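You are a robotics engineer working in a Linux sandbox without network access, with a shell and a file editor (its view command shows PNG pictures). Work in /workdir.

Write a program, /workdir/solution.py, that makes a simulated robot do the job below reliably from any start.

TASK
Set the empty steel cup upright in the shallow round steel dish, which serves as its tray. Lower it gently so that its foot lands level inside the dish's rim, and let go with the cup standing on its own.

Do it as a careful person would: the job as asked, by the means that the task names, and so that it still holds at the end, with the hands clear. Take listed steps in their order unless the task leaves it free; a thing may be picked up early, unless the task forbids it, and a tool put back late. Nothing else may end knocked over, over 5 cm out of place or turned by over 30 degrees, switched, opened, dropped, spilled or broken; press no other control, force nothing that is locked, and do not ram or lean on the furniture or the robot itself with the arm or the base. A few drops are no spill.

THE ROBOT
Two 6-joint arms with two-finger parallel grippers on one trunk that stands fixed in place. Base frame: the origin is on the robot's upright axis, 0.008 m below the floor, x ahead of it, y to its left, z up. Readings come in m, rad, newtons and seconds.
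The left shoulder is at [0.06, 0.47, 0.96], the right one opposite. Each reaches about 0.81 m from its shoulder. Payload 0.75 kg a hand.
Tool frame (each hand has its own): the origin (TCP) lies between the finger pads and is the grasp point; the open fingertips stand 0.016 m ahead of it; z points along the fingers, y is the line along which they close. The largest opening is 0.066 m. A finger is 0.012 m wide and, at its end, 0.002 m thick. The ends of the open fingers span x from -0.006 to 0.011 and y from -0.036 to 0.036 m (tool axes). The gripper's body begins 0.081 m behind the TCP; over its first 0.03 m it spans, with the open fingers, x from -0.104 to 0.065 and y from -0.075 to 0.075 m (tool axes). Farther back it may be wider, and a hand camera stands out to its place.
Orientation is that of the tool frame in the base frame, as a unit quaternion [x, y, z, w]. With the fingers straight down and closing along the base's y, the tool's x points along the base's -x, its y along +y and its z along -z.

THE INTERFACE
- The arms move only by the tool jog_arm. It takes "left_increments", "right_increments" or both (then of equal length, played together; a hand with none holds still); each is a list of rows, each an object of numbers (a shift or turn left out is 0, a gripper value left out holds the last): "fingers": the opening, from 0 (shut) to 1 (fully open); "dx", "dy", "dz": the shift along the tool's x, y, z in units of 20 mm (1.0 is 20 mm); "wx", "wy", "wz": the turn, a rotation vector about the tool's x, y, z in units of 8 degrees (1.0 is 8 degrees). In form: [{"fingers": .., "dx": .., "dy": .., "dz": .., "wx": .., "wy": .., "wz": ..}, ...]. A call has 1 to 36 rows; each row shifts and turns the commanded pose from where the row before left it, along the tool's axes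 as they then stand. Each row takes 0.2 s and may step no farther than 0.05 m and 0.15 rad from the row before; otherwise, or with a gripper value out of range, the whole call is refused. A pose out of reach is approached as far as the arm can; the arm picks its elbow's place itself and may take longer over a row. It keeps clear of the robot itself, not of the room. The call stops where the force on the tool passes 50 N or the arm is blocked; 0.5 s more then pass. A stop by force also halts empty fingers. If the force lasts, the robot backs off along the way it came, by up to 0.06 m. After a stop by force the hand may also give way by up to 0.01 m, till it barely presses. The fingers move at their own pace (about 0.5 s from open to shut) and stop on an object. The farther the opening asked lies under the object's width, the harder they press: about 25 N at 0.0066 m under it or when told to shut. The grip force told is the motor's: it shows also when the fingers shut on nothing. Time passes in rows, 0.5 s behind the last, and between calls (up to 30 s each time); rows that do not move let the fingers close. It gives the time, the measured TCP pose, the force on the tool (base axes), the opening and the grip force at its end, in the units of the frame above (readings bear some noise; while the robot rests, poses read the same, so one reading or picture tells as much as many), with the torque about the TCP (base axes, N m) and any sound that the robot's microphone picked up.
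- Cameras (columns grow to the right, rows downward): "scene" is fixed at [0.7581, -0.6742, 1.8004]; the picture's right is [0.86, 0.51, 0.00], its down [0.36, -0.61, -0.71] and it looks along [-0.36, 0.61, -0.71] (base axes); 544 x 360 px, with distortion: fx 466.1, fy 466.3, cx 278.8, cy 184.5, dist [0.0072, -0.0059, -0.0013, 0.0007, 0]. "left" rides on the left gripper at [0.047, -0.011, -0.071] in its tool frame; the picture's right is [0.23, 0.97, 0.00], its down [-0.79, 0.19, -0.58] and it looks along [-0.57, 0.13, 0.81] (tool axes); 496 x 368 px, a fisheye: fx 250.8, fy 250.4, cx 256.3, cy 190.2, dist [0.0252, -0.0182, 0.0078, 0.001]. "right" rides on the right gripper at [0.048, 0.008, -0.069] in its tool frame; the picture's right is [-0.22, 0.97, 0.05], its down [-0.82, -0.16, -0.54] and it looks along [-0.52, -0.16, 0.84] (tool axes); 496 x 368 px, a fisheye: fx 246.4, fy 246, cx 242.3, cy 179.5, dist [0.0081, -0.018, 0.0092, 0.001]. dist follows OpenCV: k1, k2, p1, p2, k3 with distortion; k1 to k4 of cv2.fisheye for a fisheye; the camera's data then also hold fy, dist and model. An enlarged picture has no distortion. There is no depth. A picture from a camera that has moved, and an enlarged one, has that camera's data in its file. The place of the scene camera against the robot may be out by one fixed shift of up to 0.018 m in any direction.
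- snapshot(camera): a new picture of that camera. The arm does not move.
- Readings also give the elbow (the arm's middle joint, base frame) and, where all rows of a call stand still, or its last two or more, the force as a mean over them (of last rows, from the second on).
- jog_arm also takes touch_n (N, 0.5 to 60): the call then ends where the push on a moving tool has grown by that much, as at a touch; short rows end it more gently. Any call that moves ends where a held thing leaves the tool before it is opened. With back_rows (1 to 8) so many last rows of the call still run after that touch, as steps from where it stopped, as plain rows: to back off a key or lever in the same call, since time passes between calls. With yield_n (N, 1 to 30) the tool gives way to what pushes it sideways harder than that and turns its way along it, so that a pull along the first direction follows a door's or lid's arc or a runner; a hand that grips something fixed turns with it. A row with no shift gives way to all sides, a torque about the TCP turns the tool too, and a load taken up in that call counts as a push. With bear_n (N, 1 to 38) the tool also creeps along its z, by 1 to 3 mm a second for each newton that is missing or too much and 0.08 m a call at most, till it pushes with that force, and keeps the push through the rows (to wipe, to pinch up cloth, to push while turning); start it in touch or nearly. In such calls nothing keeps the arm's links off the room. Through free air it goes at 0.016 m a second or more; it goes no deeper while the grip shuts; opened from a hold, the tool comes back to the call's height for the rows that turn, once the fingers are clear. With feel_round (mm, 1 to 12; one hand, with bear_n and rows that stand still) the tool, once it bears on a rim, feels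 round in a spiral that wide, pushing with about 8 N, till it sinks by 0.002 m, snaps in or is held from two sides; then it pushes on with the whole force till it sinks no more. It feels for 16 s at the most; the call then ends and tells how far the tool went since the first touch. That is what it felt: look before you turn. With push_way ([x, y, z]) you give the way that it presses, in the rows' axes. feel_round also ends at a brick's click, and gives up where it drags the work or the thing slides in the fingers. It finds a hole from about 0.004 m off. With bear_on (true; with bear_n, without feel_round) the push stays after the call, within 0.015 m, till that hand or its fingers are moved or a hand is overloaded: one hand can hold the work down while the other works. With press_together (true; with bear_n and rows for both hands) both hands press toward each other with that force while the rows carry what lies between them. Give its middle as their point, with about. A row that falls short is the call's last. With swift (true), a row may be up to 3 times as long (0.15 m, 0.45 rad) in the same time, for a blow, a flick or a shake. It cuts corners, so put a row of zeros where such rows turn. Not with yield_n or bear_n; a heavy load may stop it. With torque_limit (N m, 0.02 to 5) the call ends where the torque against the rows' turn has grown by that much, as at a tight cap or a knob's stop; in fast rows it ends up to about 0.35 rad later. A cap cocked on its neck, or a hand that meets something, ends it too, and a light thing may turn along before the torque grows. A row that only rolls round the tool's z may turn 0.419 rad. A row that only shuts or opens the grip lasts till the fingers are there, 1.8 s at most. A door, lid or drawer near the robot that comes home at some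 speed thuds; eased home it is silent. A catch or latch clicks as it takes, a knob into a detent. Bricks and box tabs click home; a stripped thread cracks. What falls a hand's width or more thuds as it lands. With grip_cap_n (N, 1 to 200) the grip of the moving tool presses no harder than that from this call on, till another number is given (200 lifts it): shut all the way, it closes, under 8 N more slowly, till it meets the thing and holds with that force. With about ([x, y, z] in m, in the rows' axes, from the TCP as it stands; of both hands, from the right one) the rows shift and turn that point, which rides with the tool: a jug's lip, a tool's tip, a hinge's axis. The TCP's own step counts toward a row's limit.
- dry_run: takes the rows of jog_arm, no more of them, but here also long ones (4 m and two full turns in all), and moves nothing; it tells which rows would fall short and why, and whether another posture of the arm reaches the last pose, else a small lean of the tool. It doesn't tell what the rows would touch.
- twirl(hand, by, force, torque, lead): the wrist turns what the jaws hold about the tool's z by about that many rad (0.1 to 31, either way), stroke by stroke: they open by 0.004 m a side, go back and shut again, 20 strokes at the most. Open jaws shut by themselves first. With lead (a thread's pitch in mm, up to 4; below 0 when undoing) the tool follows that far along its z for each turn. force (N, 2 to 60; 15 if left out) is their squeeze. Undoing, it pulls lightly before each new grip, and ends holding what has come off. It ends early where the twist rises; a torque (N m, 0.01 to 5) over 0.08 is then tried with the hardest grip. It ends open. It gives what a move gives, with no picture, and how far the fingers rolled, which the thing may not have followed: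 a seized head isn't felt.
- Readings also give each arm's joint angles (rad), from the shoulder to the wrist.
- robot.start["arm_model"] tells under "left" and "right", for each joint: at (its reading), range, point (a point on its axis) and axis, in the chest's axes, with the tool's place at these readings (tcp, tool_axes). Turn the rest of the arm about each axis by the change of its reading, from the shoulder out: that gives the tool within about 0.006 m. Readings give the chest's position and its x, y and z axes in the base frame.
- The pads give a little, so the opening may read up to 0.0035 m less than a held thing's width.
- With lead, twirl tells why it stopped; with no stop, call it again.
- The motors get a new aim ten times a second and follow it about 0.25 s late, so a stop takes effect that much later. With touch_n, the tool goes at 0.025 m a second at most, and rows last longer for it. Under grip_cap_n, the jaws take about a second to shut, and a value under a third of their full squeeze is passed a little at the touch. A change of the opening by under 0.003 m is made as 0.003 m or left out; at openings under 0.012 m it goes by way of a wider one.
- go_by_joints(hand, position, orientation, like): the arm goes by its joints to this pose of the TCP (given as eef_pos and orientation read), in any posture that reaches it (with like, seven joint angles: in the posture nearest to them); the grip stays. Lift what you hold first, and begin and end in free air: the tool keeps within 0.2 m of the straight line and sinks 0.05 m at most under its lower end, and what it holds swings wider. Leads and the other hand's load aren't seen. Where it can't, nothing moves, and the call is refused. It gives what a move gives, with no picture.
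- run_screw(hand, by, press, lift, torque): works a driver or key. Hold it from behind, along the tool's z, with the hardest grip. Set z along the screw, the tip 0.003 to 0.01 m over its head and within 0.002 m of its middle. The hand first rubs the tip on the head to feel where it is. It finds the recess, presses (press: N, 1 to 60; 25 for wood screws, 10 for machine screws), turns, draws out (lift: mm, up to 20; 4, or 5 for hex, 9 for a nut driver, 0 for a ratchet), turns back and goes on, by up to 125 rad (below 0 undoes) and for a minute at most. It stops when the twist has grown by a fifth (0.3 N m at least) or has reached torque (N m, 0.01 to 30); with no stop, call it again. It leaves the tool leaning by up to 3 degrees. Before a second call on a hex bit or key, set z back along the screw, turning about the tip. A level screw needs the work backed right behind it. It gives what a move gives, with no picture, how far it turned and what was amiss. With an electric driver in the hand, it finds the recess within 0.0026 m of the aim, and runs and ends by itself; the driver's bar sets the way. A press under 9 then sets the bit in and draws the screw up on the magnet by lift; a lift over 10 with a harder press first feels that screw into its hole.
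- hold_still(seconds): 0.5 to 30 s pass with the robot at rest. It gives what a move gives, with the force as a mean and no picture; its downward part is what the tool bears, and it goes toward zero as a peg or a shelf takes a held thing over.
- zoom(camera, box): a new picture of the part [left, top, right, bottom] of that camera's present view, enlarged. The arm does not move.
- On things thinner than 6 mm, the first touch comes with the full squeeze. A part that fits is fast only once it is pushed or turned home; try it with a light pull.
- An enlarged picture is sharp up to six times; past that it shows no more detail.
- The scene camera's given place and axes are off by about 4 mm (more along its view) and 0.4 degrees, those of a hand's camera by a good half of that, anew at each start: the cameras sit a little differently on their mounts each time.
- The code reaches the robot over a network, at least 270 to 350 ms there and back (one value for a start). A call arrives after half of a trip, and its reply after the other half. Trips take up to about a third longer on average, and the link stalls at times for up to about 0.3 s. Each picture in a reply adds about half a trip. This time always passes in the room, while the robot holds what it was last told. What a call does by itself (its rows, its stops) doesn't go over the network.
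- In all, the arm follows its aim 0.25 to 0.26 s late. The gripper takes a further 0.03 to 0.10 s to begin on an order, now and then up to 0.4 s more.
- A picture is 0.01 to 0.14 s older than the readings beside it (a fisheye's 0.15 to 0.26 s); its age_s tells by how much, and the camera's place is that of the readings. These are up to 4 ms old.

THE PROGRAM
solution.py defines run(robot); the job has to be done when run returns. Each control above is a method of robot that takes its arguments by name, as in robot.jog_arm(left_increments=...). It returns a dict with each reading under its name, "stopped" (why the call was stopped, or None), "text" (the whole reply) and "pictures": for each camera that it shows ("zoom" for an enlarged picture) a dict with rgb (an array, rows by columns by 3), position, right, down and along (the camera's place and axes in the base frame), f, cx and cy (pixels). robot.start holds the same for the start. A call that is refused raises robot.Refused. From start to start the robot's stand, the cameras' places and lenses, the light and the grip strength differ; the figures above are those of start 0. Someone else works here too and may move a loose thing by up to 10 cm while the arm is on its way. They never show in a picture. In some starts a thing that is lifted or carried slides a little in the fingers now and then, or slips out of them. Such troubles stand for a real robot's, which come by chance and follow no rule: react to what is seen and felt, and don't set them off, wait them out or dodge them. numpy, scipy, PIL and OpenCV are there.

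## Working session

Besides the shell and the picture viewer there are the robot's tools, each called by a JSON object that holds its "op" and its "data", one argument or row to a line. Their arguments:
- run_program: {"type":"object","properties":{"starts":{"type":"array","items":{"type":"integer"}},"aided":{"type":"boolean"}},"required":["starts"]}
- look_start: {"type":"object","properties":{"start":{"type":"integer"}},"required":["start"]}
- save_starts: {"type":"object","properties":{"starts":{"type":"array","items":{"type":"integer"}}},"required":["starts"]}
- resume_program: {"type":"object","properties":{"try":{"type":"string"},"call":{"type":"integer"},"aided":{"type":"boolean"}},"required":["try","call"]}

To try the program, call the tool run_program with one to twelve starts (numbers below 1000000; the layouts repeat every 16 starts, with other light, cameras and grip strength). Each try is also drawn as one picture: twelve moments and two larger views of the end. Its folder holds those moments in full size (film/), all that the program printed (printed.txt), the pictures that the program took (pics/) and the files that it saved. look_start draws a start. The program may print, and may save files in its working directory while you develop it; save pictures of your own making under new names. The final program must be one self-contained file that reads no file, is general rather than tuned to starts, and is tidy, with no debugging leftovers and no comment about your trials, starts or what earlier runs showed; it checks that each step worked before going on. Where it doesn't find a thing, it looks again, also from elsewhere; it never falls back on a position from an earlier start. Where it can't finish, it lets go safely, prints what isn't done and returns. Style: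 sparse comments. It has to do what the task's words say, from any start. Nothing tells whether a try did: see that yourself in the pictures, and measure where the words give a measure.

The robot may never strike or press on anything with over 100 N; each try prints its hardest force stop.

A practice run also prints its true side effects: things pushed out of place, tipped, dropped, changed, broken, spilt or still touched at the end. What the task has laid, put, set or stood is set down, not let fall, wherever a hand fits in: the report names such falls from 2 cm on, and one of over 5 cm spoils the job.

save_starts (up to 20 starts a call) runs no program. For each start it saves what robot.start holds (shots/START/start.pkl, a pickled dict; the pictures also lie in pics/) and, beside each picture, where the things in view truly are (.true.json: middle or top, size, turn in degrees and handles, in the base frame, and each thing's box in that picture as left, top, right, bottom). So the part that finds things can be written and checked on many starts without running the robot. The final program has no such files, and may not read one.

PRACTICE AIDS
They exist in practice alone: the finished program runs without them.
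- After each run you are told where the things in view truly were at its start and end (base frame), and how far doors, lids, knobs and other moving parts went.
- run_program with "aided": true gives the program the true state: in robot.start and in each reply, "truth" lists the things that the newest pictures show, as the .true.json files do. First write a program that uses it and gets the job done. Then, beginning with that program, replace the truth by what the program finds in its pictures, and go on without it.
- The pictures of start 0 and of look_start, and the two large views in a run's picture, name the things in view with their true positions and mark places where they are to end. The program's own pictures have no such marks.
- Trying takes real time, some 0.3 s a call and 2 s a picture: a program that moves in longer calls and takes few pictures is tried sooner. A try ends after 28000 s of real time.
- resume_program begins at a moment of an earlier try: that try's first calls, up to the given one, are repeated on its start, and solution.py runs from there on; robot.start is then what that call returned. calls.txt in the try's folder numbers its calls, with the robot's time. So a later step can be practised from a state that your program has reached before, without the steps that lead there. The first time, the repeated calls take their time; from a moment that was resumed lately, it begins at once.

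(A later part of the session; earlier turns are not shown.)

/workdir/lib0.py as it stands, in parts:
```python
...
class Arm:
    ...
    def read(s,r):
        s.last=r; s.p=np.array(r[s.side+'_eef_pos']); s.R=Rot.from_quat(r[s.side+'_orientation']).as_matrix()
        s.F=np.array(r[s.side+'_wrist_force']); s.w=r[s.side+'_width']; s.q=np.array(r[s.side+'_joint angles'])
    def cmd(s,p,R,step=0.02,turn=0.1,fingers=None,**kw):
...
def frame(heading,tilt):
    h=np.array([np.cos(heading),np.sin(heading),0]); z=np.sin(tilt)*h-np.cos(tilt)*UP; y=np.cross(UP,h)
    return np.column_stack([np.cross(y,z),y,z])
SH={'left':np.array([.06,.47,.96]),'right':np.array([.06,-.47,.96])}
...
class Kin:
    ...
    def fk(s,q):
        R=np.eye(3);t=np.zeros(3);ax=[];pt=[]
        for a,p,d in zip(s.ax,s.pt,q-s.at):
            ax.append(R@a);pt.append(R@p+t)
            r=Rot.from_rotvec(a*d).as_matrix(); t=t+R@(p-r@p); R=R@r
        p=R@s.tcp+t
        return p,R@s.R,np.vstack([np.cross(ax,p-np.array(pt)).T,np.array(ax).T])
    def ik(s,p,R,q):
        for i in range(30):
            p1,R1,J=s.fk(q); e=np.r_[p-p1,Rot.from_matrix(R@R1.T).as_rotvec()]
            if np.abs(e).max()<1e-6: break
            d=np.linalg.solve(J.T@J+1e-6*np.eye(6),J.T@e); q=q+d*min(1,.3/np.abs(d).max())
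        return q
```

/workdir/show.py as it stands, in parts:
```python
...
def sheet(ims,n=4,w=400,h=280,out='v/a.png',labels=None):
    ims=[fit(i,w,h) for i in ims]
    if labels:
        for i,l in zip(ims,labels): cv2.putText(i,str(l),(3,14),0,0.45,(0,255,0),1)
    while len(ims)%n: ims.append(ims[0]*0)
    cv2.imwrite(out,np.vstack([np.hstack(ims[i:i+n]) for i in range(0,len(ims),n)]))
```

{"op": "run_program", "data": {
  "starts": [0,1],
  "aided": true
}}

```text
start 0: the program ran to its end; ended at 96 s after 78 calls; force stops 0; side effects: none; picture: runs/005_start0/film.png
truly, at the start (base frame, m): steel soaking cup middle [0.494, -0.147, 0.98], turned -108.0 degrees; steel parts dish middle [0.511, 0.028, 0.949], turned -83.0 degrees
truly, at the end (base frame, m): steel soaking cup middle [0.494, -0.147, 0.98], turned -108.0 degrees; steel parts dish middle [0.511, 0.028, 0.949], turned -83.0 degrees; yellow pencil middle [0.7, -0.378, 0.944], turned 6.0 degrees; red click pen middle [0.766, -0.374, 0.948], turned 160.0 degrees; large flange bolt middle [0.758, 0.411, 0.959], turned -114.0 degrees; sheet of notes middle [0.782, -0.407, 0.94], its own corners [[0.663, -0.268, 0.94], [0.617, -0.487, 0.94], [0.9, -0.547, 0.94], [0.946, -0.328, 0.94]], 100% lying open; tapped steel plate middle [0.786, 0.44, 0.95], turned -114.0 degrees; left bench drawer middle [0.636, 0.33, 0.771], slid to 0.0521 (shut 0.0, open 0.393); right bench drawer middle [0.625, -0.422, 0.771], slid to 0.0 (shut 0.0, open 0.393); short ground wire middle [0.61, -0.642, 0.942], turned 175.0 degrees; torque screwdriver middle [0.856, -0.228, 0.959], turned 104.0 degrees; torque setting sleeve middle [0.839, -0.158, 0.959], turned to 0.0 degrees (shut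 0.0, open 1800.0); screwdriver chuck middle [0.828, -0.111, 0.959], turned to 0.0 degrees (shut 0.0, open 360.0); medium ground wire middle [0.6, -0.672, 0.942], turned 179.0 degrees
truly, parts that move: torque setting sleeve turns from 0 (shut) to 1800 (open) degrees: 0 at the start, 0 to 0 on the way, 0 at the end; screwdriver chuck turns from 0 (shut) to 360 (open) degrees: 0 at the start, 0 to 0 on the way, 0 at the end; small bearing ring turns from 0 (shut) to 360 (open) degrees: 0 at the start, 0 to 0 on the way, 0 at the end; knurled collet nut turns from 0 (shut) to 180 (open) degrees: 0 at the start, 0 to 0 on the way, 0 at the end; right bench drawer slides from 0 (shut) to 393 (open) mm: 0 at the start, 0 to 0 on the way, 0 at the end; tester socket turns from -32 (shut) to 32 (open) degrees: 0 at the start, 0 to 0 on the way, 0 at the end; left bench drawer slides from 0 (shut) to 393 (open) mm: 52.1 at the start, 52.1 to 52.1 on the way, 52.1 at the end

start 1: the program ran to its end; ended at 99 s after 78 calls; force stops 0; side effects: none; picture: runs/005_start1/film.png
truly, at the start (base frame, m): steel soaking cup middle [0.49, -0.116, 0.966], turned -75.0 degrees; steel parts dish middle [0.478, 0.04, 0.937], turned -104.0 degrees
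truly, at the end (base frame, m): steel soaking cup middle [0.49, -0.116, 0.966], turned -75.0 degrees; steel parts dish middle [0.478, 0.04, 0.937], turned -104.0 degrees; yellow pencil middle [0.724, -0.341, 0.932], turned 12.0 degrees; tapped steel plate middle [0.724, 0.466, 0.938], turned -110.0 degrees; red click pen middle [0.79, -0.331, 0.935], turned 169.0 degrees; sheet of notes middle [0.809, -0.362, 0.928], its own corners [[0.678, -0.235, 0.928], [0.653, -0.457, 0.928], [0.939, -0.489, 0.928], [0.964, -0.267, 0.928]], 100% lying open; left bench drawer middle [0.646, 0.356, 0.76], slid to 0.0 (shut 0.0, open 0.392); right bench drawer middle [0.654, -0.392, 0.76], slid to 0.0 (shut 0.0, open 0.392); short ground wire middle [0.661, -0.611, 0.93], turned -179.0 degrees; medium ground wire middle [0.653, -0.642, 0.93], turned -176.0 degrees; torque screwdriver middle [0.865, -0.176, 0.946], turned 109.0 degrees; torque setting sleeve middle [0.842, -0.109, 0.946], turned to 0.0 degrees (shut 0.0, open 1800.0); router bit holder middle [0.805, 0.055, 0.944], turned -18.0 degrees; screwdriver chuck middle [0.826, -0.063, 0.946], turned to -0.0 degrees (shut 0.0, open 360.0)
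truly, parts that move: torque setting sleeve turns from 0 (shut) to 1800 (open) degrees: 0 at the start, 0 to 0 on the way, 0 at the end; screwdriver chuck turns from 0 (shut) to 360 (open) degrees: -0 at the start, -0 to -0 on the way, -0 at the end; knurled collet nut turns from 0 (shut) to 180 (open) degrees: 0 at the start, 0 to 0 on the way, 0 at the end; right bench drawer slides from 0 (shut) to 392 (open) mm: 0 at the start, 0 to 0 on the way, 0 at the end; left bench drawer slides from 0 (shut) to 392 (open) mm: 0 at the start, 0 to 0 on the way, 0 at the end
```

```bash
cd /workdir; python3 -c "
from lib0 import *
L=pickle.load(open('runs/005_start0/log.pkl','rb'))
f=lambda v:' '.join('%4d'%round(x*1000) for x in v)
for e in L[:18]: print('%6.3f'%e[2],'q',f(e[4]),' lag',f(e[3]-e[4]))
for s in (0,1):
  L=pickle.load(open(f'runs/005_start{s}/log.pkl','rb'))
  for i in range(0,72,18): print(s,L[i][:2],*[f(L[i+j][3]-L[i+j][4])+' |' for j in (5,15,17)])
"
```

```text
 0.020 q   10   -5    7   31   -8   10  lag   10  -15   13  -11  -12   10
 0.020 q   36   -2   31   45  -31   39  lag    4  -38    9   -5   -9    1
 0.020 q   57  -17   49   59  -48   60  lag    3  -43   11    1  -12    0
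 0.005 q   62  -26   58   66  -57   69  lag    3  -39    7   -1   -8   -4
 0.002 q   62  -31   70   68  -66   69  lag    5  -36   -3   -1   -1   -2
 0.000 q   62  -31   70   68  -66   69  lag    5  -36   -3   -1   -1   -2
-0.010 q   57  -33   59   68  -52   60  lag    0  -24   -2  -11   -5   -3
-0.010 q   46  -37   24   56  -29   52  lag    1  -10   23   -9  -18   -5
-0.010 q   36  -31   19   49  -22   45  lag    1   -6   18  -12  -15   -8
-0.010 q   29  -24   16   33  -19   34  lag   -2   -3   11   -6   -8   -7
-0.010 q   17  -23   26   26  -20   25  lag    0    6   -9   -9    3   -8
-0.010 q    6    5  -21   17   16   13  lag    1  -12   28  -10  -23   -6
-0.020 q  -15   37  -63    5   43  -13  lag    2  -24   50  -18  -30    0
-0.002 q  -17   44  -73   -2   48  -13  lag    2  -29   58  -13  -33   -2
-0.002 q  -22   47  -61   -2   43  -18  lag    5  -30   44  -15  -26    1
 0.000 q  -22   47  -61   -2   43  -18  lag    5  -30   44  -15  -26    1
 0.050 q   27   42  -38   37    9   31  lag    6  -75   71   -4  -42    2
 0.002 q   32   31  -23   38    2   38  lag    3  -66   58   -3  -37   -3
0 ('right', 0.68)    5  -36   -3   -1   -1   -2 |    5  -30   44  -15  -26    1 |    3  -66   58   -3  -37   -3 |
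0 ('right', 0.45)    7  -20    0   -3   -3    8 |    7   12  -15  -14    6    1 |    8  -25    1   -7   -2   11 |
0 ('left', 0.68)    7  -39   -1  -10   -7    0 |    5  -11   21  -19  -17   -2 |    6  -45   14  -10  -11   -1 |
0 ('left', 0.45)   14  -25    5  -12   -8   12 |   10   13  -15  -20    4    6 |   10  -28    8   -7   -7    6 |
1 ('right', 0.68)   -4  -46   -8   23    1    1 |   -6  -18   17    7  -14    5 |   -4  -45  -10   23    2   -1 |
1 ('right', 0.45)   -7  -37    3   22   -3   -4 |   -9   -2   -6   14   -3   -4 |   -6  -39   -1   23   -2    1 |
1 ('left', 0.68)    7  -35   -8  -13    1    1 |    5  -13   14  -20  -11    3 |    5  -43    7   -7   -8   -3 |
1 ('left', 0.45)   14  -28    5  -15  -10   12 |   10   11   -6  -17   -1    6 |   13  -31   13   -9  -13   10 |
```

```bash
cd /workdir; cat lib0.py > solution.py; cat >> solution.py <<'EOF'
def run(robot):
    log=[]
    for side,sg in (('right',1),('left',-1)):
        a=Arm(robot,side); k=Kin(robot.start,side)
        for r,t in ((0.66,50),(0.45,15)):
            hd=sg*0.35
            p,R=SH[side]+[r*np.cos(hd),r*np.sin(hd),0.16],frame(hd,np.radians(t))
            rr=robot.go_by_joints(hand=side,position=p.tolist(),orientation=Rot.from_matrix(R).as_quat().tolist()); a.read(rr); a.cp=p;a.cR=R
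            qc=k.ik(a.cp,a.cR,a.q[k.use]); q0=qc.copy()
            print(rr['time_s'],a.p-p,qc-a.q[k.use],a.F)
            for d in [0,.02,.02,.02,.005,.002,-.01,-.01,-.01,-.01,-.01,-.01,-.02,-.002,-.002,0,.05,.002]:
                qc=qc+d*np.array([1,-1,1,1,-1,1]); p,R,_=k.fk(qc); a.cmd(p,R,step=0.04)
                log.append((side,r,d,qc-q0,a.q[k.use]-q0,a.F,a.p,k.fk(a.q[k.use])[2].T@np.r_[a.F,a.last[side+'_moment']]))
    pickle.dump(log,open('log.pkl','wb'))
EOF
```

```text
(no output)
```

{"op": "run_program", "data": {
  "starts": [5],
  "aided": true
}}

```text
start 5: the program ran to its end; ended at 84 s after 76 calls; force stops 0; side effects: none; picture: runs/006_start5/film.png
truly, at the start (base frame, m): steel soaking cup middle [0.485, -0.02, 1.008], turned -76.0 degrees; steel parts dish middle [0.511, 0.152, 0.979], turned -88.0 degrees
truly, at the end (base frame, m): steel soaking cup middle [0.485, -0.02, 1.008], turned -76.0 degrees; steel parts dish middle [0.511, 0.152, 0.979], turned -88.0 degrees; yellow pencil middle [0.713, -0.277, 0.974], turned 1.0 degrees; short ground wire middle [0.619, -0.551, 0.972], turned 175.0 degrees; red click pen middle [0.781, -0.274, 0.978], turned 169.0 degrees; right bench drawer middle [0.6, -0.32, 0.795], slid to 0.0354 (shut 0.0, open 0.408); medium ground wire middle [0.609, -0.582, 0.972], turned 178.0 degrees; sheet of notes middle [0.798, -0.309, 0.971], its own corners [[0.676, -0.164, 0.97], [0.627, -0.39, 0.971], [0.919, -0.454, 0.971], [0.969, -0.228, 0.97]], 100% lying open; long ground wire middle [0.598, -0.614, 0.972], turned -178.0 degrees; knurled collet nut middle [0.803, 0.094, 0.987], turned to 0.0 degrees (shut 0.0, open 180.0); router bit holder middle [0.813,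 0.111, 0.987], turned -120.0 degrees; round-over router bit middle [0.801, 0.09, 0.987], turned -120.0 degrees; left bench drawer middle [0.702, 0.451, 0.795], slid to 0.0 (shut 0.0, open 0.408); ground bar board middle [0.767, -0.611, 0.991], turned -110.0 degrees; torque screwdriver middle [0.875, -0.122, 0.99], turned 104.0 degrees
truly, parts that move: torque setting sleeve turns from 0 (shut) to 1800 (open) degrees: 0 at the start, 0 to 0 on the way, 0 at the end; screwdriver chuck turns from 0 (shut) to 360 (open) degrees: -0 at the start, -0 to -0 on the way, -0 at the end; right bench drawer slides from 0 (shut) to 408 (open) mm: 35.4 at the start, 35.4 to 35.4 on the way, 35.4 at the end; knurled collet nut turns from 0 (shut) to 180 (open) degrees: 0 at the start, 0 to 0 on the way, 0 at the end; left bench drawer slides from 0 (shut) to 408 (open) mm: 0 at the start, 0 to 0 on the way, 0 at the end
2.1 [-0.002   0.0015 -0.0123] [-0.0033 -0.0078 -0.0098  0.0003 -0.0157 -0.0042] [-27.3  -9.6 -10.3]
22.9 [ 0.007   0.0042 -0.0172] [-0.0034 -0.04    0.002  -0.0019  0.0076 -0.0012] [20.7  8.7  8.4]
44.4 [-0.0019 -0.0016 -0.0122] [-0.003  -0.0023 -0.0226 -0.0001 -0.0013 -0.0007] [-22.8   6.9  -8.1]
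65.2 [ 0.0056 -0.0044 -0.0154] [-0.0039 -0.0346 -0.0025 -0.0021  0.0077 -0.0028] [15.7 -7.6  6.6]
```

```bash
cd /workdir; python3 -c "
from lib0 import *
L=pickle.load(open('runs/006_start5/log.pkl','rb'))
f=lambda v:' '.join('%4d'%round(x*1000) for x in v)
for e in L[:36]: print('%6.3f'%e[2],'q',f(e[4]),' lag',f(e[3]-e[4]),'tau',e[7][:3].round(1))
for i in range(36,72,18): print(L[i][:2],*[f(L[i+j][3]-L[i+j][4])+' |' for j in (5,15,17)])
"
```

```text
 0.000 q    3   10    7    0    8    3  lag   -3  -10   -7    0   -8   -3 tau [ 0.5 -1.9 -0.8]
 0.020 q   18   10   19   16  -11   20  lag    2  -30    1    4   -9    0 tau [ 0.  -3.  -5.5]
 0.020 q   37   10   33   35  -29   39  lag    3  -50    7    5  -11    1 tau [-0.5 -2.1 -6.7]
 0.020 q   60   -2   45   52  -43   66  lag    0  -58   15    8  -17   -6 tau [-1.  -2.2 -7.3]
 0.005 q   65  -15   66   58  -62   69  lag    0  -50   -1    7   -3   -4 tau [-0.6 -1.1 -6.6]
 0.002 q   65  -16   71   70  -66   66  lag    2  -51   -4   -3   -1    1 tau [0.2 2.9 0.7]
-0.010 q   60  -16   68   59  -52   62  lag   -3  -41  -11   -2   -5   -5 tau [0.  5.2 5. ]
-0.010 q   50  -16   68   47  -52   50  lag   -3  -31  -21    0    5   -3 tau [0.1 4.1 4.2]
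-0.010 q   39  -16   57   38  -39   43  lag   -2  -21  -20   -1    2   -6 tau [0.4 4.4 6.1]
-0.010 q   29  -16   42   31  -27   24  lag   -2  -11  -15   -4    0    3 tau [0.5 3.9 6.8]
-0.010 q   17   -8   24   24  -11   20  lag    0   -9   -7   -7   -6   -3 tau [0.2 4.3 8.1]
-0.010 q    8    1   19   10   -6   13  lag   -1   -8  -12   -3   -1   -6 tau [-0.1  3.7  7.7]
-0.020 q  -11   24   -5   -5   16  -13  lag   -2  -11   -8   -8   -3    0 tau [0.  4.3 7.9]
-0.002 q  -13   24   -5   -7   20  -18  lag   -2   -9  -10   -8   -5    3 tau [0.5 3.6 7.5]
-0.002 q  -17   26   -9   -9   22  -22  lag    0   -9   -8   -8   -5    5 tau [ 0.5 -0.9  0.3]
 0.000 q  -17   26   -9   -9   22  -22  lag    0   -9   -8   -8   -5    5 tau [ 0.7 -1.   0.3]
 0.050 q   29   19   29   33  -22   29  lag    4  -52    4    0  -11    4 tau [-0.3 -1.5 -6.9]
 0.002 q   32   19   31   35  -24   34  lag    3  -54    4    0  -11    1 tau [-1.1  1.  -3.2]
 0.000 q    3   40    0    2   -7    1  lag   -3  -40    0   -2    7   -1 tau [ 0.6 -0.7 -6. ]
 0.020 q   18   23   12   12   -8   20  lag    2  -43    8    8  -12    0 tau [-0.4 -1.3 -6.5]
 0.020 q   37    0   38   35  -38   36  lag    3  -40    2    5   -2    4 tau [-0.3 -1.6 -6.6]
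 0.020 q   57  -17   52   52  -47   59  lag    3  -43    8    8  -13    1 tau [-0.1 -0.8 -5.8]
 0.005 q   62  -24   61   61  -55   66  lag    3  -41    4    4  -10   -1 tau [-0.3 -1.  -6.1]
 0.002 q   65  -30   66   61  -61   69  lag    2  -37    1    6   -6   -2 tau [-0.5  0.1 -3.8]
-0.010 q   62  -30   66   54  -61   66  lag   -5  -27   -9    3    4   -9 tau [0.1 1.9 0.6]
-0.010 q   48  -28   63   52  -48   50  lag   -1  -19  -16   -5    1   -3 tau [0.4 3.2 5.1]
-0.010 q   37  -28   56   44  -45   38  lag    0   -9  -19   -7    8   -1 tau [0.1 2.9 6.1]
-0.010 q   30  -24   44   31  -29   27  lag   -3   -3  -17   -4    2    0 tau [0.6 2.2 6.6]
-0.010 q   20  -17   33   19  -22   24  lag   -3    0  -16   -2    5   -7 tau [0.3 2.7 6.7]
-0.010 q    8   -5   21   10  -10    8  lag   -1   -2  -14   -3    3   -1 tau [0.2 2.2 6.4]
-0.020 q   -8   18   -2   -7   13   -4  lag   -5   -5  -11   -6    0   -9 tau [0.3 2.2 6.6]
-0.002 q  -11   18   -3  -14   14   -8  lag   -4   -3  -12   -1    1   -7 tau [ 0.2 -0.1  1.8]
-0.002 q  -13   18   -3  -16   14  -11  lag   -4   -1  -14   -1    3   -6 tau [0.3 1.3 4.9]
 0.000 q  -13   19   -3  -16   14  -11  lag   -4   -2  -14   -1    3   -6 tau [0.4 2.6 6.5]
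 0.050 q   30   12   24   28  -26   32  lag    3  -45    9    5   -7    1 tau [-0.7 -1.3 -6.7]
 0.002 q   34   11   28   30  -28   38  lag    1  -46    7    5   -7   -3 tau [-0.8 -1.  -6.2]
('left', 0.66)    2  -46   -4    4   -2   -4 |    0    5  -35   -8   14    3 |    3  -44   -9   -3   -2    6 |
('left', 0.45)    0  -36    1    8   -5   -4 |    0   -1  -17   -5    8    3 |    3  -37    0    4   -6    3 |
```

{"op": "save_starts", "data": {
  "starts": [20,21,22,23,24,25,26,27,28,29,30,31,32,33,34,35,36,37,38,39]
}}

```text
shots/20: start.pkl, pics/000_scene.true.json, pics/000_right.true.json, pics/000_left.true.json
shots/21: start.pkl, pics/000_scene.true.json, pics/000_right.true.json, pics/000_left.true.json
shots/22: start.pkl, pics/000_scene.true.json, pics/000_right.true.json, pics/000_left.true.json
shots/23: start.pkl, pics/000_scene.true.json, pics/000_right.true.json, pics/000_left.true.json
shots/24: start.pkl, pics/000_scene.true.json, pics/000_right.true.json, pics/000_left.true.json
shots/25: start.pkl, pics/000_scene.true.json, pics/000_right.true.json, pics/000_left.true.json
shots/26: start.pkl, pics/000_scene.true.json, pics/000_right.true.json, pics/000_left.true.json
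shots/27: start.pkl, pics/000_scene.true.json, pics/000_right.true.json, pics/000_left.true.json
shots/28: start.pkl, pics/000_scene.true.json, pics/000_right.true.json, pics/000_left.true.json
shots/29: start.pkl, pics/000_scene.true.json, pics/000_right.true.json, pics/000_left.true.json
shots/30: start.pkl, pics/000_scene.true.json, pics/000_right.true.json, pics/000_left.true.json
shots/31: start.pkl, pics/000_scene.true.json, pics/000_right.true.json, pics/000_left.true.json
shots/32: start.pkl, pics/000_scene.true.json, pics/000_right.true.json, pics/000_left.true.json
shots/33: start.pkl, pics/000_scene.true.json, pics/000_right.true.json, pics/000_left.true.json
shots/34: start.pkl, pics/000_scene.true.json, pics/000_right.true.json, pics/000_left.true.json
shots/35: start.pkl, pics/000_scene.true.json, pics/000_right.true.json, pics/000_left.true.json
shots/36: start.pkl, pics/000_scene.true.json, pics/000_right.true.json, pics/000_left.true.json
shots/37: start.pkl, pics/000_scene.true.json, pics/000_right.true.json, pics/000_left.true.json
shots/38: start.pkl, pics/000_scene.true.json, pics/000_right.true.json, pics/000_left.true.json
shots/39: start.pkl, pics/000_scene.true.json, pics/000_right.true.json, pics/000_left.true.json
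```

{"op": "save_starts", "data": {
  "starts": [40,41,42,43,44,45,46,47,48,49,50,51,52,53,54,55,56,57,58,59]
}}

```text
shots/40: start.pkl, pics/000_scene.true.json, pics/000_right.true.json, pics/000_left.true.json
shots/41: start.pkl, pics/000_scene.true.json, pics/000_right.true.json, pics/000_left.true.json
shots/42: start.pkl, pics/000_scene.true.json, pics/000_right.true.json, pics/000_left.true.json
shots/43: start.pkl, pics/000_scene.true.json, pics/000_right.true.json, pics/000_left.true.json
shots/44: start.pkl, pics/000_scene.true.json, pics/000_right.true.json, pics/000_left.true.json
shots/45: start.pkl, pics/000_scene.true.json, pics/000_right.true.json, pics/000_left.true.json
shots/46: start.pkl, pics/000_scene.true.json, pics/000_right.true.json, pics/000_left.true.json
shots/47: start.pkl, pics/000_scene.true.json, pics/000_right.true.json, pics/000_left.true.json
shots/48: start.pkl, pics/000_scene.true.json, pics/000_right.true.json, pics/000_left.true.json
shots/49: start.pkl, pics/000_scene.true.json, pics/000_right.true.json, pics/000_left.true.json
shots/50: start.pkl, pics/000_scene.true.json, pics/000_right.true.json, pics/000_left.true.json
shots/51: start.pkl, pics/000_scene.true.json, pics/000_right.true.json, pics/000_left.true.json
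shots/52: start.pkl, pics/000_scene.true.json, pics/000_right.true.json, pics/000_left.true.json
shots/53: start.pkl, pics/000_scene.true.json, pics/000_right.true.json, pics/000_left.true.json
shots/54: start.pkl, pics/000_scene.true.json, pics/000_right.true.json, pics/000_left.true.json
shots/55: start.pkl, pics/000_scene.true.json, pics/000_right.true.json, pics/000_left.true.json
shots/56: start.pkl, pics/000_scene.true.json, pics/000_right.true.json, pics/000_left.true.json
shots/57: start.pkl, pics/000_scene.true.json, pics/000_right.true.json, pics/000_left.true.json
shots/58: start.pkl, pics/000_scene.true.json, pics/000_right.true.json, pics/000_left.true.json
shots/59: start.pkl, pics/000_scene.true.json, pics/000_right.true.json, pics/000_left.true.json
```

{"op": "save_starts", "data": {
  "starts": [60,61,62,63,64,65,66,67,68,69,70,71,72,73,74,75,76,77,78,79]
}}

```text
shots/60: start.pkl, pics/000_scene.true.json, pics/000_right.true.json, pics/000_left.true.json
shots/61: start.pkl, pics/000_scene.true.json, pics/000_right.true.json, pics/000_left.true.json
shots/62: start.pkl, pics/000_scene.true.json, pics/000_right.true.json, pics/000_left.true.json
shots/63: start.pkl, pics/000_scene.true.json, pics/000_right.true.json, pics/000_left.true.json
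shots/64: start.pkl, pics/000_scene.true.json, pics/000_right.true.json, pics/000_left.true.json
shots/65: start.pkl, pics/000_scene.true.json, pics/000_right.true.json, pics/000_left.true.json
shots/66: start.pkl, pics/000_scene.true.json, pics/000_right.true.json, pics/000_left.true.json
shots/67: start.pkl, pics/000_scene.true.json, pics/000_right.true.json, pics/000_left.true.json
shots/68: start.pkl, pics/000_scene.true.json, pics/000_right.true.json, pics/000_left.true.json
shots/69: start.pkl, pics/000_scene.true.json, pics/000_right.true.json, pics/000_left.true.json
shots/70: start.pkl, pics/000_scene.true.json, pics/000_right.true.json, pics/000_left.true.json
shots/71: start.pkl, pics/000_scene.true.json, pics/000_right.true.json, pics/000_left.true.json
shots/72: start.pkl, pics/000_scene.true.json, pics/000_right.true.json, pics/000_left.true.json
shots/73: start.pkl, pics/000_scene.true.json, pics/000_right.true.json, pics/000_left.true.json
shots/74: start.pkl, pics/000_scene.true.json, pics/000_right.true.json, pics/000_left.true.json
shots/75: start.pkl, pics/000_scene.true.json, pics/000_right.true.json, pics/000_left.true.json
shots/76: start.pkl, pics/000_scene.true.json, pics/000_right.true.json, pics/000_left.true.json
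shots/77: start.pkl, pics/000_scene.true.json, pics/000_right.true.json, pics/000_left.true.json
shots/78: start.pkl, pics/000_scene.true.json, pics/000_right.true.json, pics/000_left.true.json
shots/79: start.pkl, pics/000_scene.true.json, pics/000_right.true.json, pics/000_left.true.json
```

```bash
cd /workdir; cat > data.py <<'EOF'
import json,pickle,numpy as np
def load(s):
    d=pickle.load(open(f'shots/{s}/start.pkl','rb'))
    t={x['name']:x for x in json.load(open(f'shots/{s}/pics/000_scene.true.json'))['things']}
    return d,t.get('steel soaking cup'),t.get('steel parts dish')
EOF
python3 -c "
from data import *; from show import *
ims=[];rows=[]
for s in range(20,80):
    d,c,e=load(s); p=d['pictures']['scene']
    if not c or not e or 'box' not in c or 'box' not in e: print(s,'missing',c,e); ims.append(p['rgb'][...,::-1]); continue
    b=np.array([c['box'],e['box']]); m=(b[:,:2].min(0)+b[:,2:].max(0))/2
    ims.append(cv2.getRectSubPix(p['rgb'][...,::-1].copy(),(200,150),tuple(m)))
    v=p['position']-e['centre']; rows.append((np.degrees(np.arctan2(v[1],v[0])),np.degrees(np.arcsin(v[2]/np.linalg.norm(v))),np.linalg.norm(v),c['centre'][0]-load(s%16)[1]['centre'][0],c['size'][0]-load(s%16)[1]['size'][0],d['right_eef_pos'][2]-c['foot_top_z'][1],d['left_eef_pos'][2]-c['foot_top_z'][1]))
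sheet(ims,8,200,150,labels=range(20,80)); print(np.percentile(rows,[0,10,50,90,100],axis=0).round(3))
"
```

```text
[[-1.44003e+02  3.03850e+01  6.46000e-01  0.00000e+00 -1.00000e-02
   9.00000e-02  9.40000e-02]
 [-1.01431e+02  3.64720e+01  6.75000e-01  0.00000e+00  0.00000e+00
   9.40000e-02  9.60000e-02]
 [-3.91460e+01  5.08840e+01  7.77000e-01  0.00000e+00  0.00000e+00
   1.27000e-01  9.90000e-02]
 [ 5.24720e+01  6.17560e+01  1.20600e+00  0.00000e+00  0.00000e+00
   1.85000e-01  1.56000e-01]
 [ 1.34526e+02  7.09710e+01  1.48400e+00  0.00000e+00  0.00000e+00
   2.23000e-01  1.73000e-01]]
```

View /workdir/v/a.png

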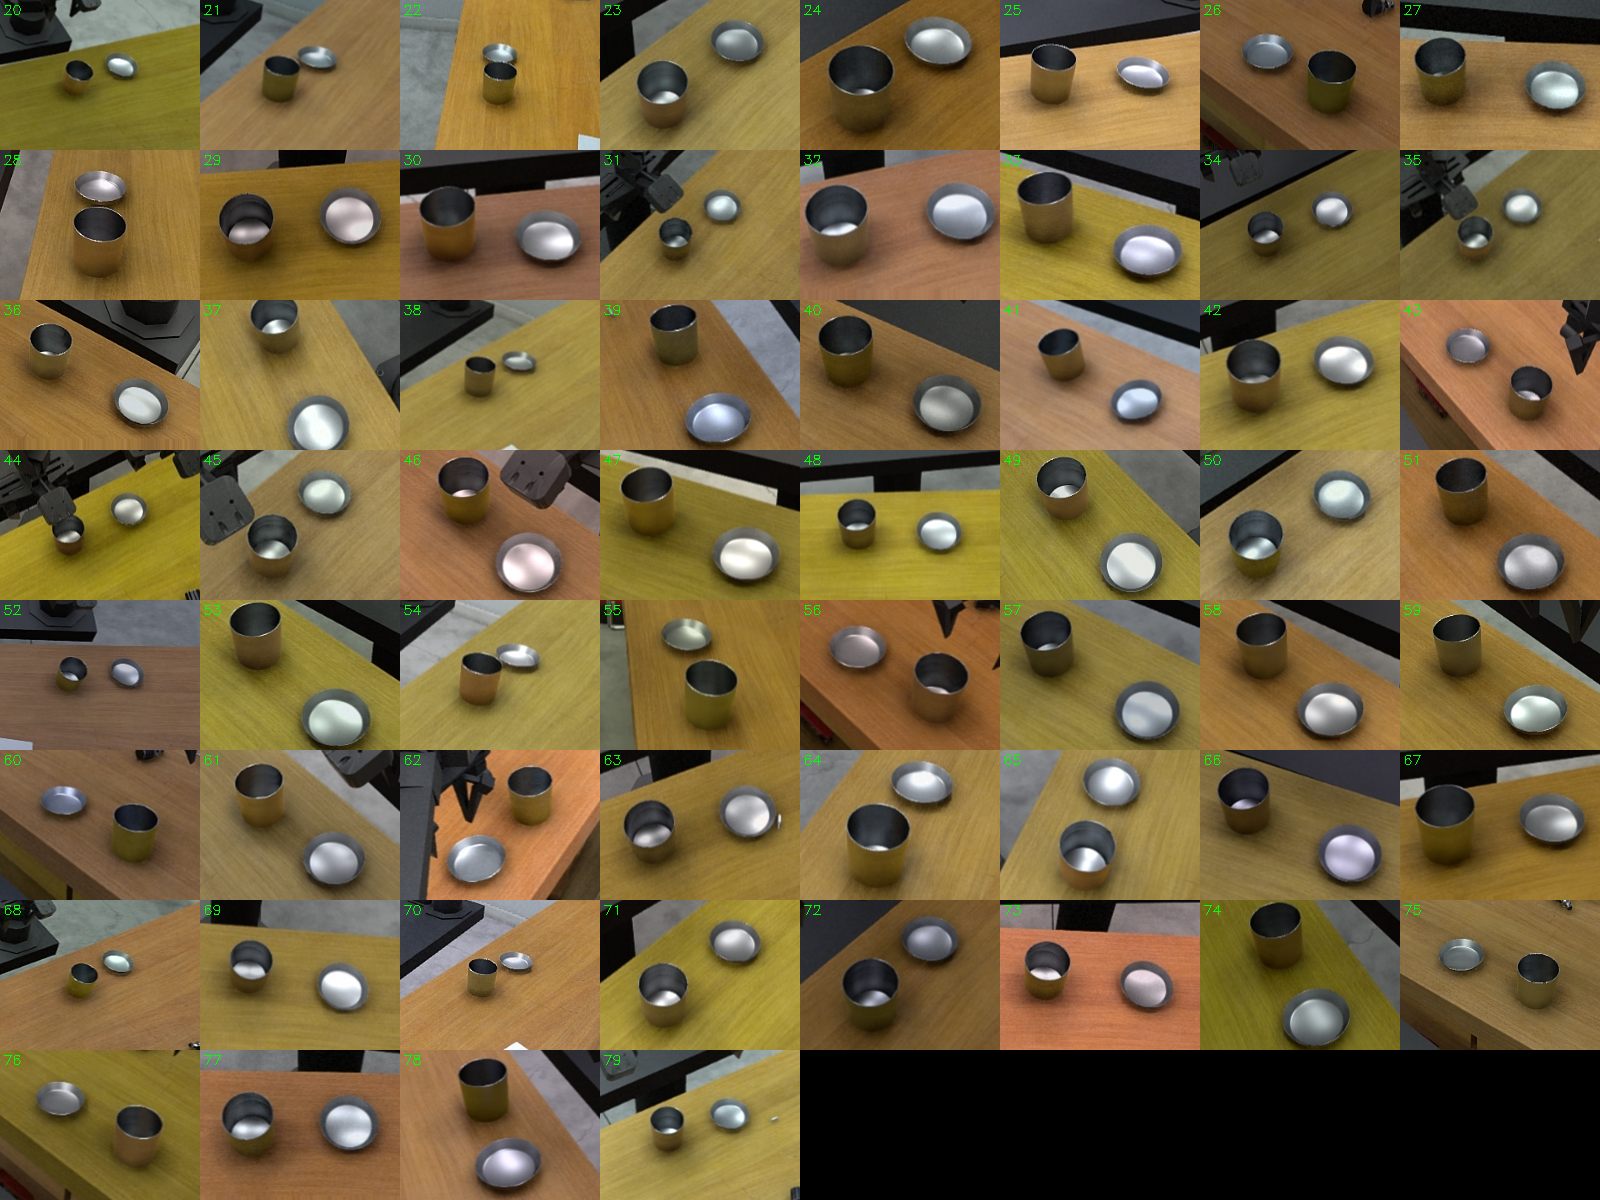

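```bash
cd /workdir; mkdir -p src; cat > src/a_vision.py <<'EOF'
"""Stand the steel cup in the shallow steel dish.

The cup is wider than the gripper, so one hand pinches its wall while the other
hand's camera and the scene camera follow the two rims. A Kalman filter keeps the
rims and the cameras' errors consistent, and the cup is steered down by sight.
"""
from collections import namedtuple

import cv2
import numpy as np
from scipy.ndimage import gaussian_filter1d
from scipy.spatial.transform import Rotation

UP = np.array([0.0, 0.0, 1.0])
HANDS = ("left", "right")
THINGS = ("cup", "dish")

# Proportions, in rim radii of the thing itself.
CUP_HEIGHT = 2.06
DISH_HEIGHT = 0.385
DISH_FLOOR = 0.085

Rim = namedtuple("Rim", "centre axis radius")


class GiveUp(Exception):
    """The job cannot be finished."""


class Retry(Exception):
    """A step did not work: look again and start over."""


def unit(v):
    return v / np.linalg.norm(v, axis=-1, keepdims=True)


def norm(v):
    return np.linalg.norm(v, axis=-1)


def level(v):
    return np.array([v[0], v[1], 0.0])


def turn(rotvec):
    return Rotation.from_rotvec(rotvec).as_matrix()


def rotvec(matrix):
    return Rotation.from_matrix(matrix).as_rotvec()


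def swing(a, b):
    """The least rotation that takes direction a to direction b."""
    axis = np.cross(a, b)
    return turn(axis / max(norm(axis), 1e-12) * np.arctan2(norm(axis), a @ b))


def lean(rim):
    return np.degrees(np.arccos(np.clip(rim.axis[2], -1, 1)))


def ring(rim, count):
    a = np.arange(count) * 2 * np.pi / count
    return rim.centre + rim.radius * np.c_[np.cos(a), np.sin(a)] @ swing(UP, rim.axis)[:, :2].T


# ---------------------------------------------------------------- pictures

class View:
    """A picture with its lens and its camera's pose, both as told and as corrected."""

    def __init__(self, camera, picture):
        self.camera = camera
        self.rgb = np.asarray(picture["rgb"], np.float32)
        self.size = np.array(self.rgb.shape[1::-1])
        axes = np.column_stack([picture["right"], picture["down"], picture["along"]])
        self.told = (np.asarray(picture["position"], float), turn(rotvec(axes)))
        self.origin, self.axes = self.told
        self.focal = np.array([picture["f"], picture.get("fy", picture["f"])])
        self.middle = np.array([picture["cx"], picture["cy"]])
        self.fisheye = picture.get("model") == "fisheye"
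        self.dist = np.r_[picture.get("dist", []), np.zeros(5)]

    def distort(self, xy):
        k = self.dist
        x, y = xy[..., :1], xy[..., 1:]
        r2 = x * x + y * y
        if self.fisheye:
            r2 = np.minimum(r2, 2.5)
            return xy * (1 + r2 * (k[0] + r2 * (k[1] + r2 * (k[2] + r2 * k[3]))))
        r2 = np.minimum(r2, 1.5)
        skew = np.concatenate([2 * k[2] * x * y + k[3] * (r2 + 2 * x * x),
                               2 * k[3] * x * y + k[2] * (r2 + 2 * y * y)], -1)
        return xy * (1 + r2 * (k[0] + r2 * (k[1] + r2 * k[4]))) + np.clip(skew, -0.05, 0.05)

    def project(self, points):
        d = (points - self.origin) @ self.axes
        xy, z = d[..., :2], d[..., 2:]
        if self.fisheye:
            r = norm(xy)[..., None] + 1e-12
            xy = xy / r * np.arctan2(r, z)
        else:
            xy = xy / np.maximum(z, 1e-3)
        return self.middle + self.focal * self.distort(xy)

    def rays(self, pixels):
        """Unit rays in the camera's own axes."""
        seen = (pixels - self.middle) / self.focal
        xy = seen.copy()
        for _ in range(10):
            xy += seen - self.distort(xy)
        r = norm(xy)[..., None] + 1e-12
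        if self.fisheye:
            return np.concatenate([xy / r * np.sin(r), np.cos(r)], -1)
        return unit(np.concatenate([xy, np.ones_like(r)], -1))

    def on_plane(self, pixels, point, normal):
        rays = self.rays(pixels) @ self.axes.T
        slope = np.minimum(rays @ normal, -1e-3)
        return self.origin + rays * ((point - self.origin) @ normal / slope)[..., None]

    def shows(self, pixels, margin=2):
        return ((pixels >= margin) & (pixels <= self.size - 1 - margin)).all(-1)

    def warmth(self):
        """How much warmer than grey each pixel is, and the value typical of the wooden bench."""
        rgb = cv2.GaussianBlur(self.rgb, (0, 0), 0.7)
        warm = np.log((rgb[..., :2].mean(-1) + 6) / (rgb[..., 2] + 6))
        wooden = warm[(warm > 0.15) & (rgb[..., 0] > 50)]
        return warm, np.median(wooden) if wooden.size else 0.5


def sample(image, pixels):
    pixels = np.clip(pixels, -10, 5000).astype(np.float32)
    return cv2.remap(image, pixels[..., 0], pixels[..., 1], cv2.INTER_LINEAR,
                     borderMode=cv2.BORDER_REPLICATE)


def grey_discs(view, middle, half, radii, count):
    """Round grey patches in the wood, seen as level circles at middle's height, best first."""
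    cell = radii[0] / 11
    xs, ys = (np.arange(m - h, m + h, cell) for m, h in zip(middle[:2], half))
    grid = np.stack(np.broadcast_arrays(xs[:, None], ys[None, :], middle[2]), -1)
    pixels = view.project(grid)
    warm, typical = view.warmth()
    wood = np.clip((warm / min(typical, 0.7) - 0.3) / 0.4, 0, 1).astype(np.float32)
    wood = np.where(view.shows(pixels), sample(wood, pixels), 0.15).astype(np.float32)
    best, size = np.full(wood.shape, -1.0), np.zeros(wood.shape)
    for radius in np.exp(np.arange(np.log(radii[0]), np.log(radii[1]), 0.05)):
        n = int(1.25 * radius / cell) + 1
        r = np.hypot(*np.mgrid[-n:n + 1, -n:n + 1]) * cell / radius
        outer, inner, core = (r > 1) & (r < 1.2), (r > 0.8) & (r <= 1), r <= 0.8
        kernel = outer / outer.sum() - inner / inner.sum() - core / core.sum()
        score = cv2.filter2D(wood, -1, kernel.astype(np.float32))
        size = np.where(score > best, radius, size)
        best = np.maximum(score, best)
    found = []
    while len(found) < count and best.max() > 0.22:
        at = np.unravel_index(best.argmax(), best.shape)
        found.append(Rim(grid[at], UP, size[at]))
        best[norm(grid - grid[at]) < size[at]] = -1
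    return found


def rim_marks(view, thing, rim, slack, count):
    """Along each normal of an expected rim, the three pixels most like that rim, with weights."""
    base = view.project(ring(rim, count))
    along = unit(np.roll(base, -1, 0) - np.roll(base, 1, 0) + 1e-9)
    out = np.c_[along[:, 1], -along[:, 0]]
    out *= np.sign(np.sum(out * (base - base.mean(0))))
    radius = norm(base - base.mean(0)).max()
    width = min(slack / rim.radius * radius + 6, 150)
    steps = np.arange(-width, width, 0.5)
    pixels = base[:, None] + steps[None, :, None] * out[:, None]

    tint = np.exp(-view.warmth()[1])
    steel = (view.rgb[..., 2] - tint * view.rgb[..., :2].mean(-1)) / (1 - tint)
    spread = np.linspace(-1, 1, 5) * np.clip(0.025 * radius, 0.5, 4)
    profile = np.mean([sample(steel, pixels + s * along[:, None]) for s in spread], 0)
    profile = gaussian_filter1d(profile, np.clip(0.016 * radius, 1.0, 3.0), axis=1)
    gap = int(np.clip(0.05 * radius, 3, 10))
    inside, outside = np.roll(profile, gap, 1), np.roll(profile, -gap, 1)
    if thing == "cup":  # a thin bright line
        response = profile - (inside + outside) / 2 - 0.25 * np.abs(inside - outside)
    else:  # steel gives way to wood
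        response = inside - outside - 0.3 * np.abs(np.roll(profile, -2 * gap, 1))
    peak = (response > np.roll(response, 1, 1)) & (response >= np.roll(response, -1, 1))
    peak &= view.shows(pixels, 3)
    peak[:, :gap + 1] = peak[:, -2 * gap - 1:] = False
    order = np.argsort(np.where(peak, -response, 0), axis=1)[:, :3]
    rows = np.arange(count)[:, None]
    before, at, after = (response[rows, (order + k) % len(steps)] for k in (-1, 0, 1))
    fine = np.clip(0.25 * (after - before) / np.maximum(2 * at - before - after, 1e-6), -0.5, 0.5)
    weights = np.clip((at - 5) / 12, 0, 1) * peak[rows, order]
    return pixels[rows, order] + fine[..., None] * out[:, None], weights, out


Trace = namedtuple("Trace", "thing view rays share rim")


def trace(view, thing, rim, slack, loose, visible=None):
    """Follow a rim that lies within slack of the expected one and is misshapen by about loose."""
    count = 120
    pixels, weights, out = rim_marks(view, thing, rim, slack, count)
    if visible is not None:
        weights *= visible(ring(rim, count))[:, None]
    if (weights.max(1) > 0.3).sum() < 15:
        return None

    # In the expected rim's plane the true one is a conic close to the unit circle.
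    basis = swing(UP, rim.axis)[:, :2]
    flat, beside = ((view.on_plane(p, rim.centre, rim.axis) - rim.centre).reshape(-1, 3) @ basis
                    / rim.radius for p in (pixels, pixels + out[:, None]))
    x, y = flat.T
    terms = np.c_[x * x - y * y, 2 * x * y, x, y, np.ones_like(x)]
    value = (x * x + y * y - 1) / 2
    tolerance = np.clip(0.7 * norm(beside - flat), 0.009, 0.08)
    shift = slack / rim.radius
    prior = np.diag(1 / np.array([loose, loose, shift, shift, loose + shift ** 2]) ** 2)
    terms, value = terms / tolerance[:, None], value / tolerance

    def support(conics):
        miss = conics @ terms.T - value
        return np.maximum(1 - miss ** 2, 0).reshape(-1, count, 3) * weights

    odds = (weights * [1, 0.4, 0.2]).ravel()
    picks = np.random.default_rng(0).choice(len(odds), (1500, 5), p=odds / odds.sum())
    picks[::2, 4] = picks[::2, 3]
    a = terms[picks].transpose(0, 2, 1)
    conics = np.linalg.solve(a @ terms[picks] + 0.1 * prior, a @ value[picks][..., None])[..., 0]
    growth = conics[:, 4] + (conics[:, 2:4] ** 2).sum(1) / 2
    strain = ((conics[:, :2] ** 2).sum(1) + growth ** 2) / loose ** 2
    conic = conics[np.argmax(support(conics).max(2).sum(1) - strain)]
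    for _ in range(5):
        fit = support(conic[None])[0]
        keep = (np.arange(count) * 3 + fit.argmax(1))[fit.max(1) > 0.2]
        a = terms[keep].T * fit.ravel()[keep]
        conic = np.linalg.solve(a @ terms[keep] + prior, a @ value[keep])
    square = 1 + 2 * conic[4] + conic[2:4] @ conic[2:4]
    if len(keep) < 15 or square < 0.2:
        return None
    found = Rim(rim.centre + rim.radius * basis @ conic[2:4], rim.axis, rim.radius * np.sqrt(square))
    return Trace(thing, view, view.rays(pixels.reshape(-1, 2)[keep]), len(keep) / count, found)


def wall_shade(view, rim):
    """Brightness of the far inner wall against the bench: a cup is dark inside, a dish is not."""
    wall = np.array([ring(rim._replace(radius=k * rim.radius), 48) for k in (0.7, 0.8, 0.88)])
    far = (wall - rim.centre) @ level(rim.centre - view.origin) > 0
    around = np.array([ring(rim._replace(radius=k * rim.radius), 48) for k in (1.3, 1.5)])
    grey = view.rgb.max(-1)
    bench = np.percentile(sample(grey, view.project(around)), 75)
    return np.median(sample(grey, view.project(wall))[far]) / (bench + 1)
EOF
cat > t_det.py <<'EOF'
import sys,time; sys.path.insert(0,'src')
from a_vision import *; from data import *
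np.set_printoptions(precision=2,suppress=True,linewidth=200)
res={'cup':[],'dish':[],None:[]};t0=time.time()
for s in range(80):
    d,c,e=load(s); v=View('scene',d['pictures']['scene']); got=set()
    for i,r in enumerate(grey_discs(v,np.array([.5,0,.95]),(.4,.95),(.02,.07),8)):
        who=None
        for n,t in (('cup',c),('dish',e)):
            P=np.array([*t['centre'][:2],t['foot_top_z'][1]]); k=(v.origin[2]-P[2])/(v.origin[2]-.95)
            if norm(v.origin+(r.centre-v.origin)*k-P)<.035 and n not in got: who=n; got.add(n); ratio=r.radius*k/(t['size'][1]/2)
        tr=[trace(v,n,r,.2*r.radius,.03) for n in THINGS]
        res[who].append([s,i,ratio if who else 0,*[t.share if t else 0 for t in tr],wall_shade(v,r)])
    if len(got)<2: print(s,got)
print(time.time()-t0)
for k,r in res.items(): print(k,len(r)); print(np.percentile(r,[0,5,50,95,100],axis=0)[:,1:].T)
EOF
python3 t_det.py
```

```text
56.1147882938385
cup 80
[[0.   0.   1.   1.   1.  ]
 [0.9  0.95 1.02 1.05 1.06]
 [0.14 0.35 0.82 0.98 1.  ]
 [0.48 0.65 0.93 1.   1.  ]
 [0.14 0.17 0.25 0.42 0.5 ]]
dish 80
[[0.   0.   0.   1.   1.  ]
 [0.97 1.01 1.04 1.08 1.1 ]
 [0.   0.   0.2  0.4  0.58]
 [0.81 0.83 0.97 1.   1.  ]
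 [0.45 0.55 0.69 0.87 1.04]]
None 287
[[2.   2.   4.   7.   7.  ]
 [0.   0.   0.   0.   0.  ]
 [0.   0.   0.17 0.39 0.67]
 [0.   0.17 0.31 0.49 0.68]
 [0.08 0.26 0.98 1.12 1.68]]
```

```bash
cd /workdir; cat > t_tr.py <<'EOF'
import sys,time,pickle; sys.path.insert(0,'src')
from a_vision import *; from show import sheet
ims=[];lb=[]
for s in (0,6,4,12):
    L={e['tag']:e for e in pickle.load(open(f'runs/004_start{s}/log.pkl','rb'))}
    for tag,k in (('start','zc'),('start','zd'),('over2','zc'),('look','hand')):
        e=L[tag]; v=View('x',e[k]); im=e[k]['rgb'][...,::-1].copy(); l=f'{s} {tag}'
        for n in THINGS:
            t=e[n]; r=Rim(np.array([*t['centre'][:2],t['centre'][2]+t['size'][2]/2]),UP,t['size'][1]/2)
            tr=trace(v,n,r,.022,.04)
            if tr: tr=trace(v,n,tr.rim,.004,.04)
            if tr:
                for u in v.project(v.origin+tr.rays@v.axes.T): cv2.circle(im,tuple(np.int32(u+.5)),2,(0,0,255) if n=='cup' else (255,0,0),-1)
                l+=f' {n} {tr.share:.2f} sh{wall_shade(v,tr.rim):.2f}'
        ims.append(im); lb.append(l)
sheet(ims,labels=lb,w=380,h=255)
EOF
python3 t_tr.py
```

```text
(no output)
```

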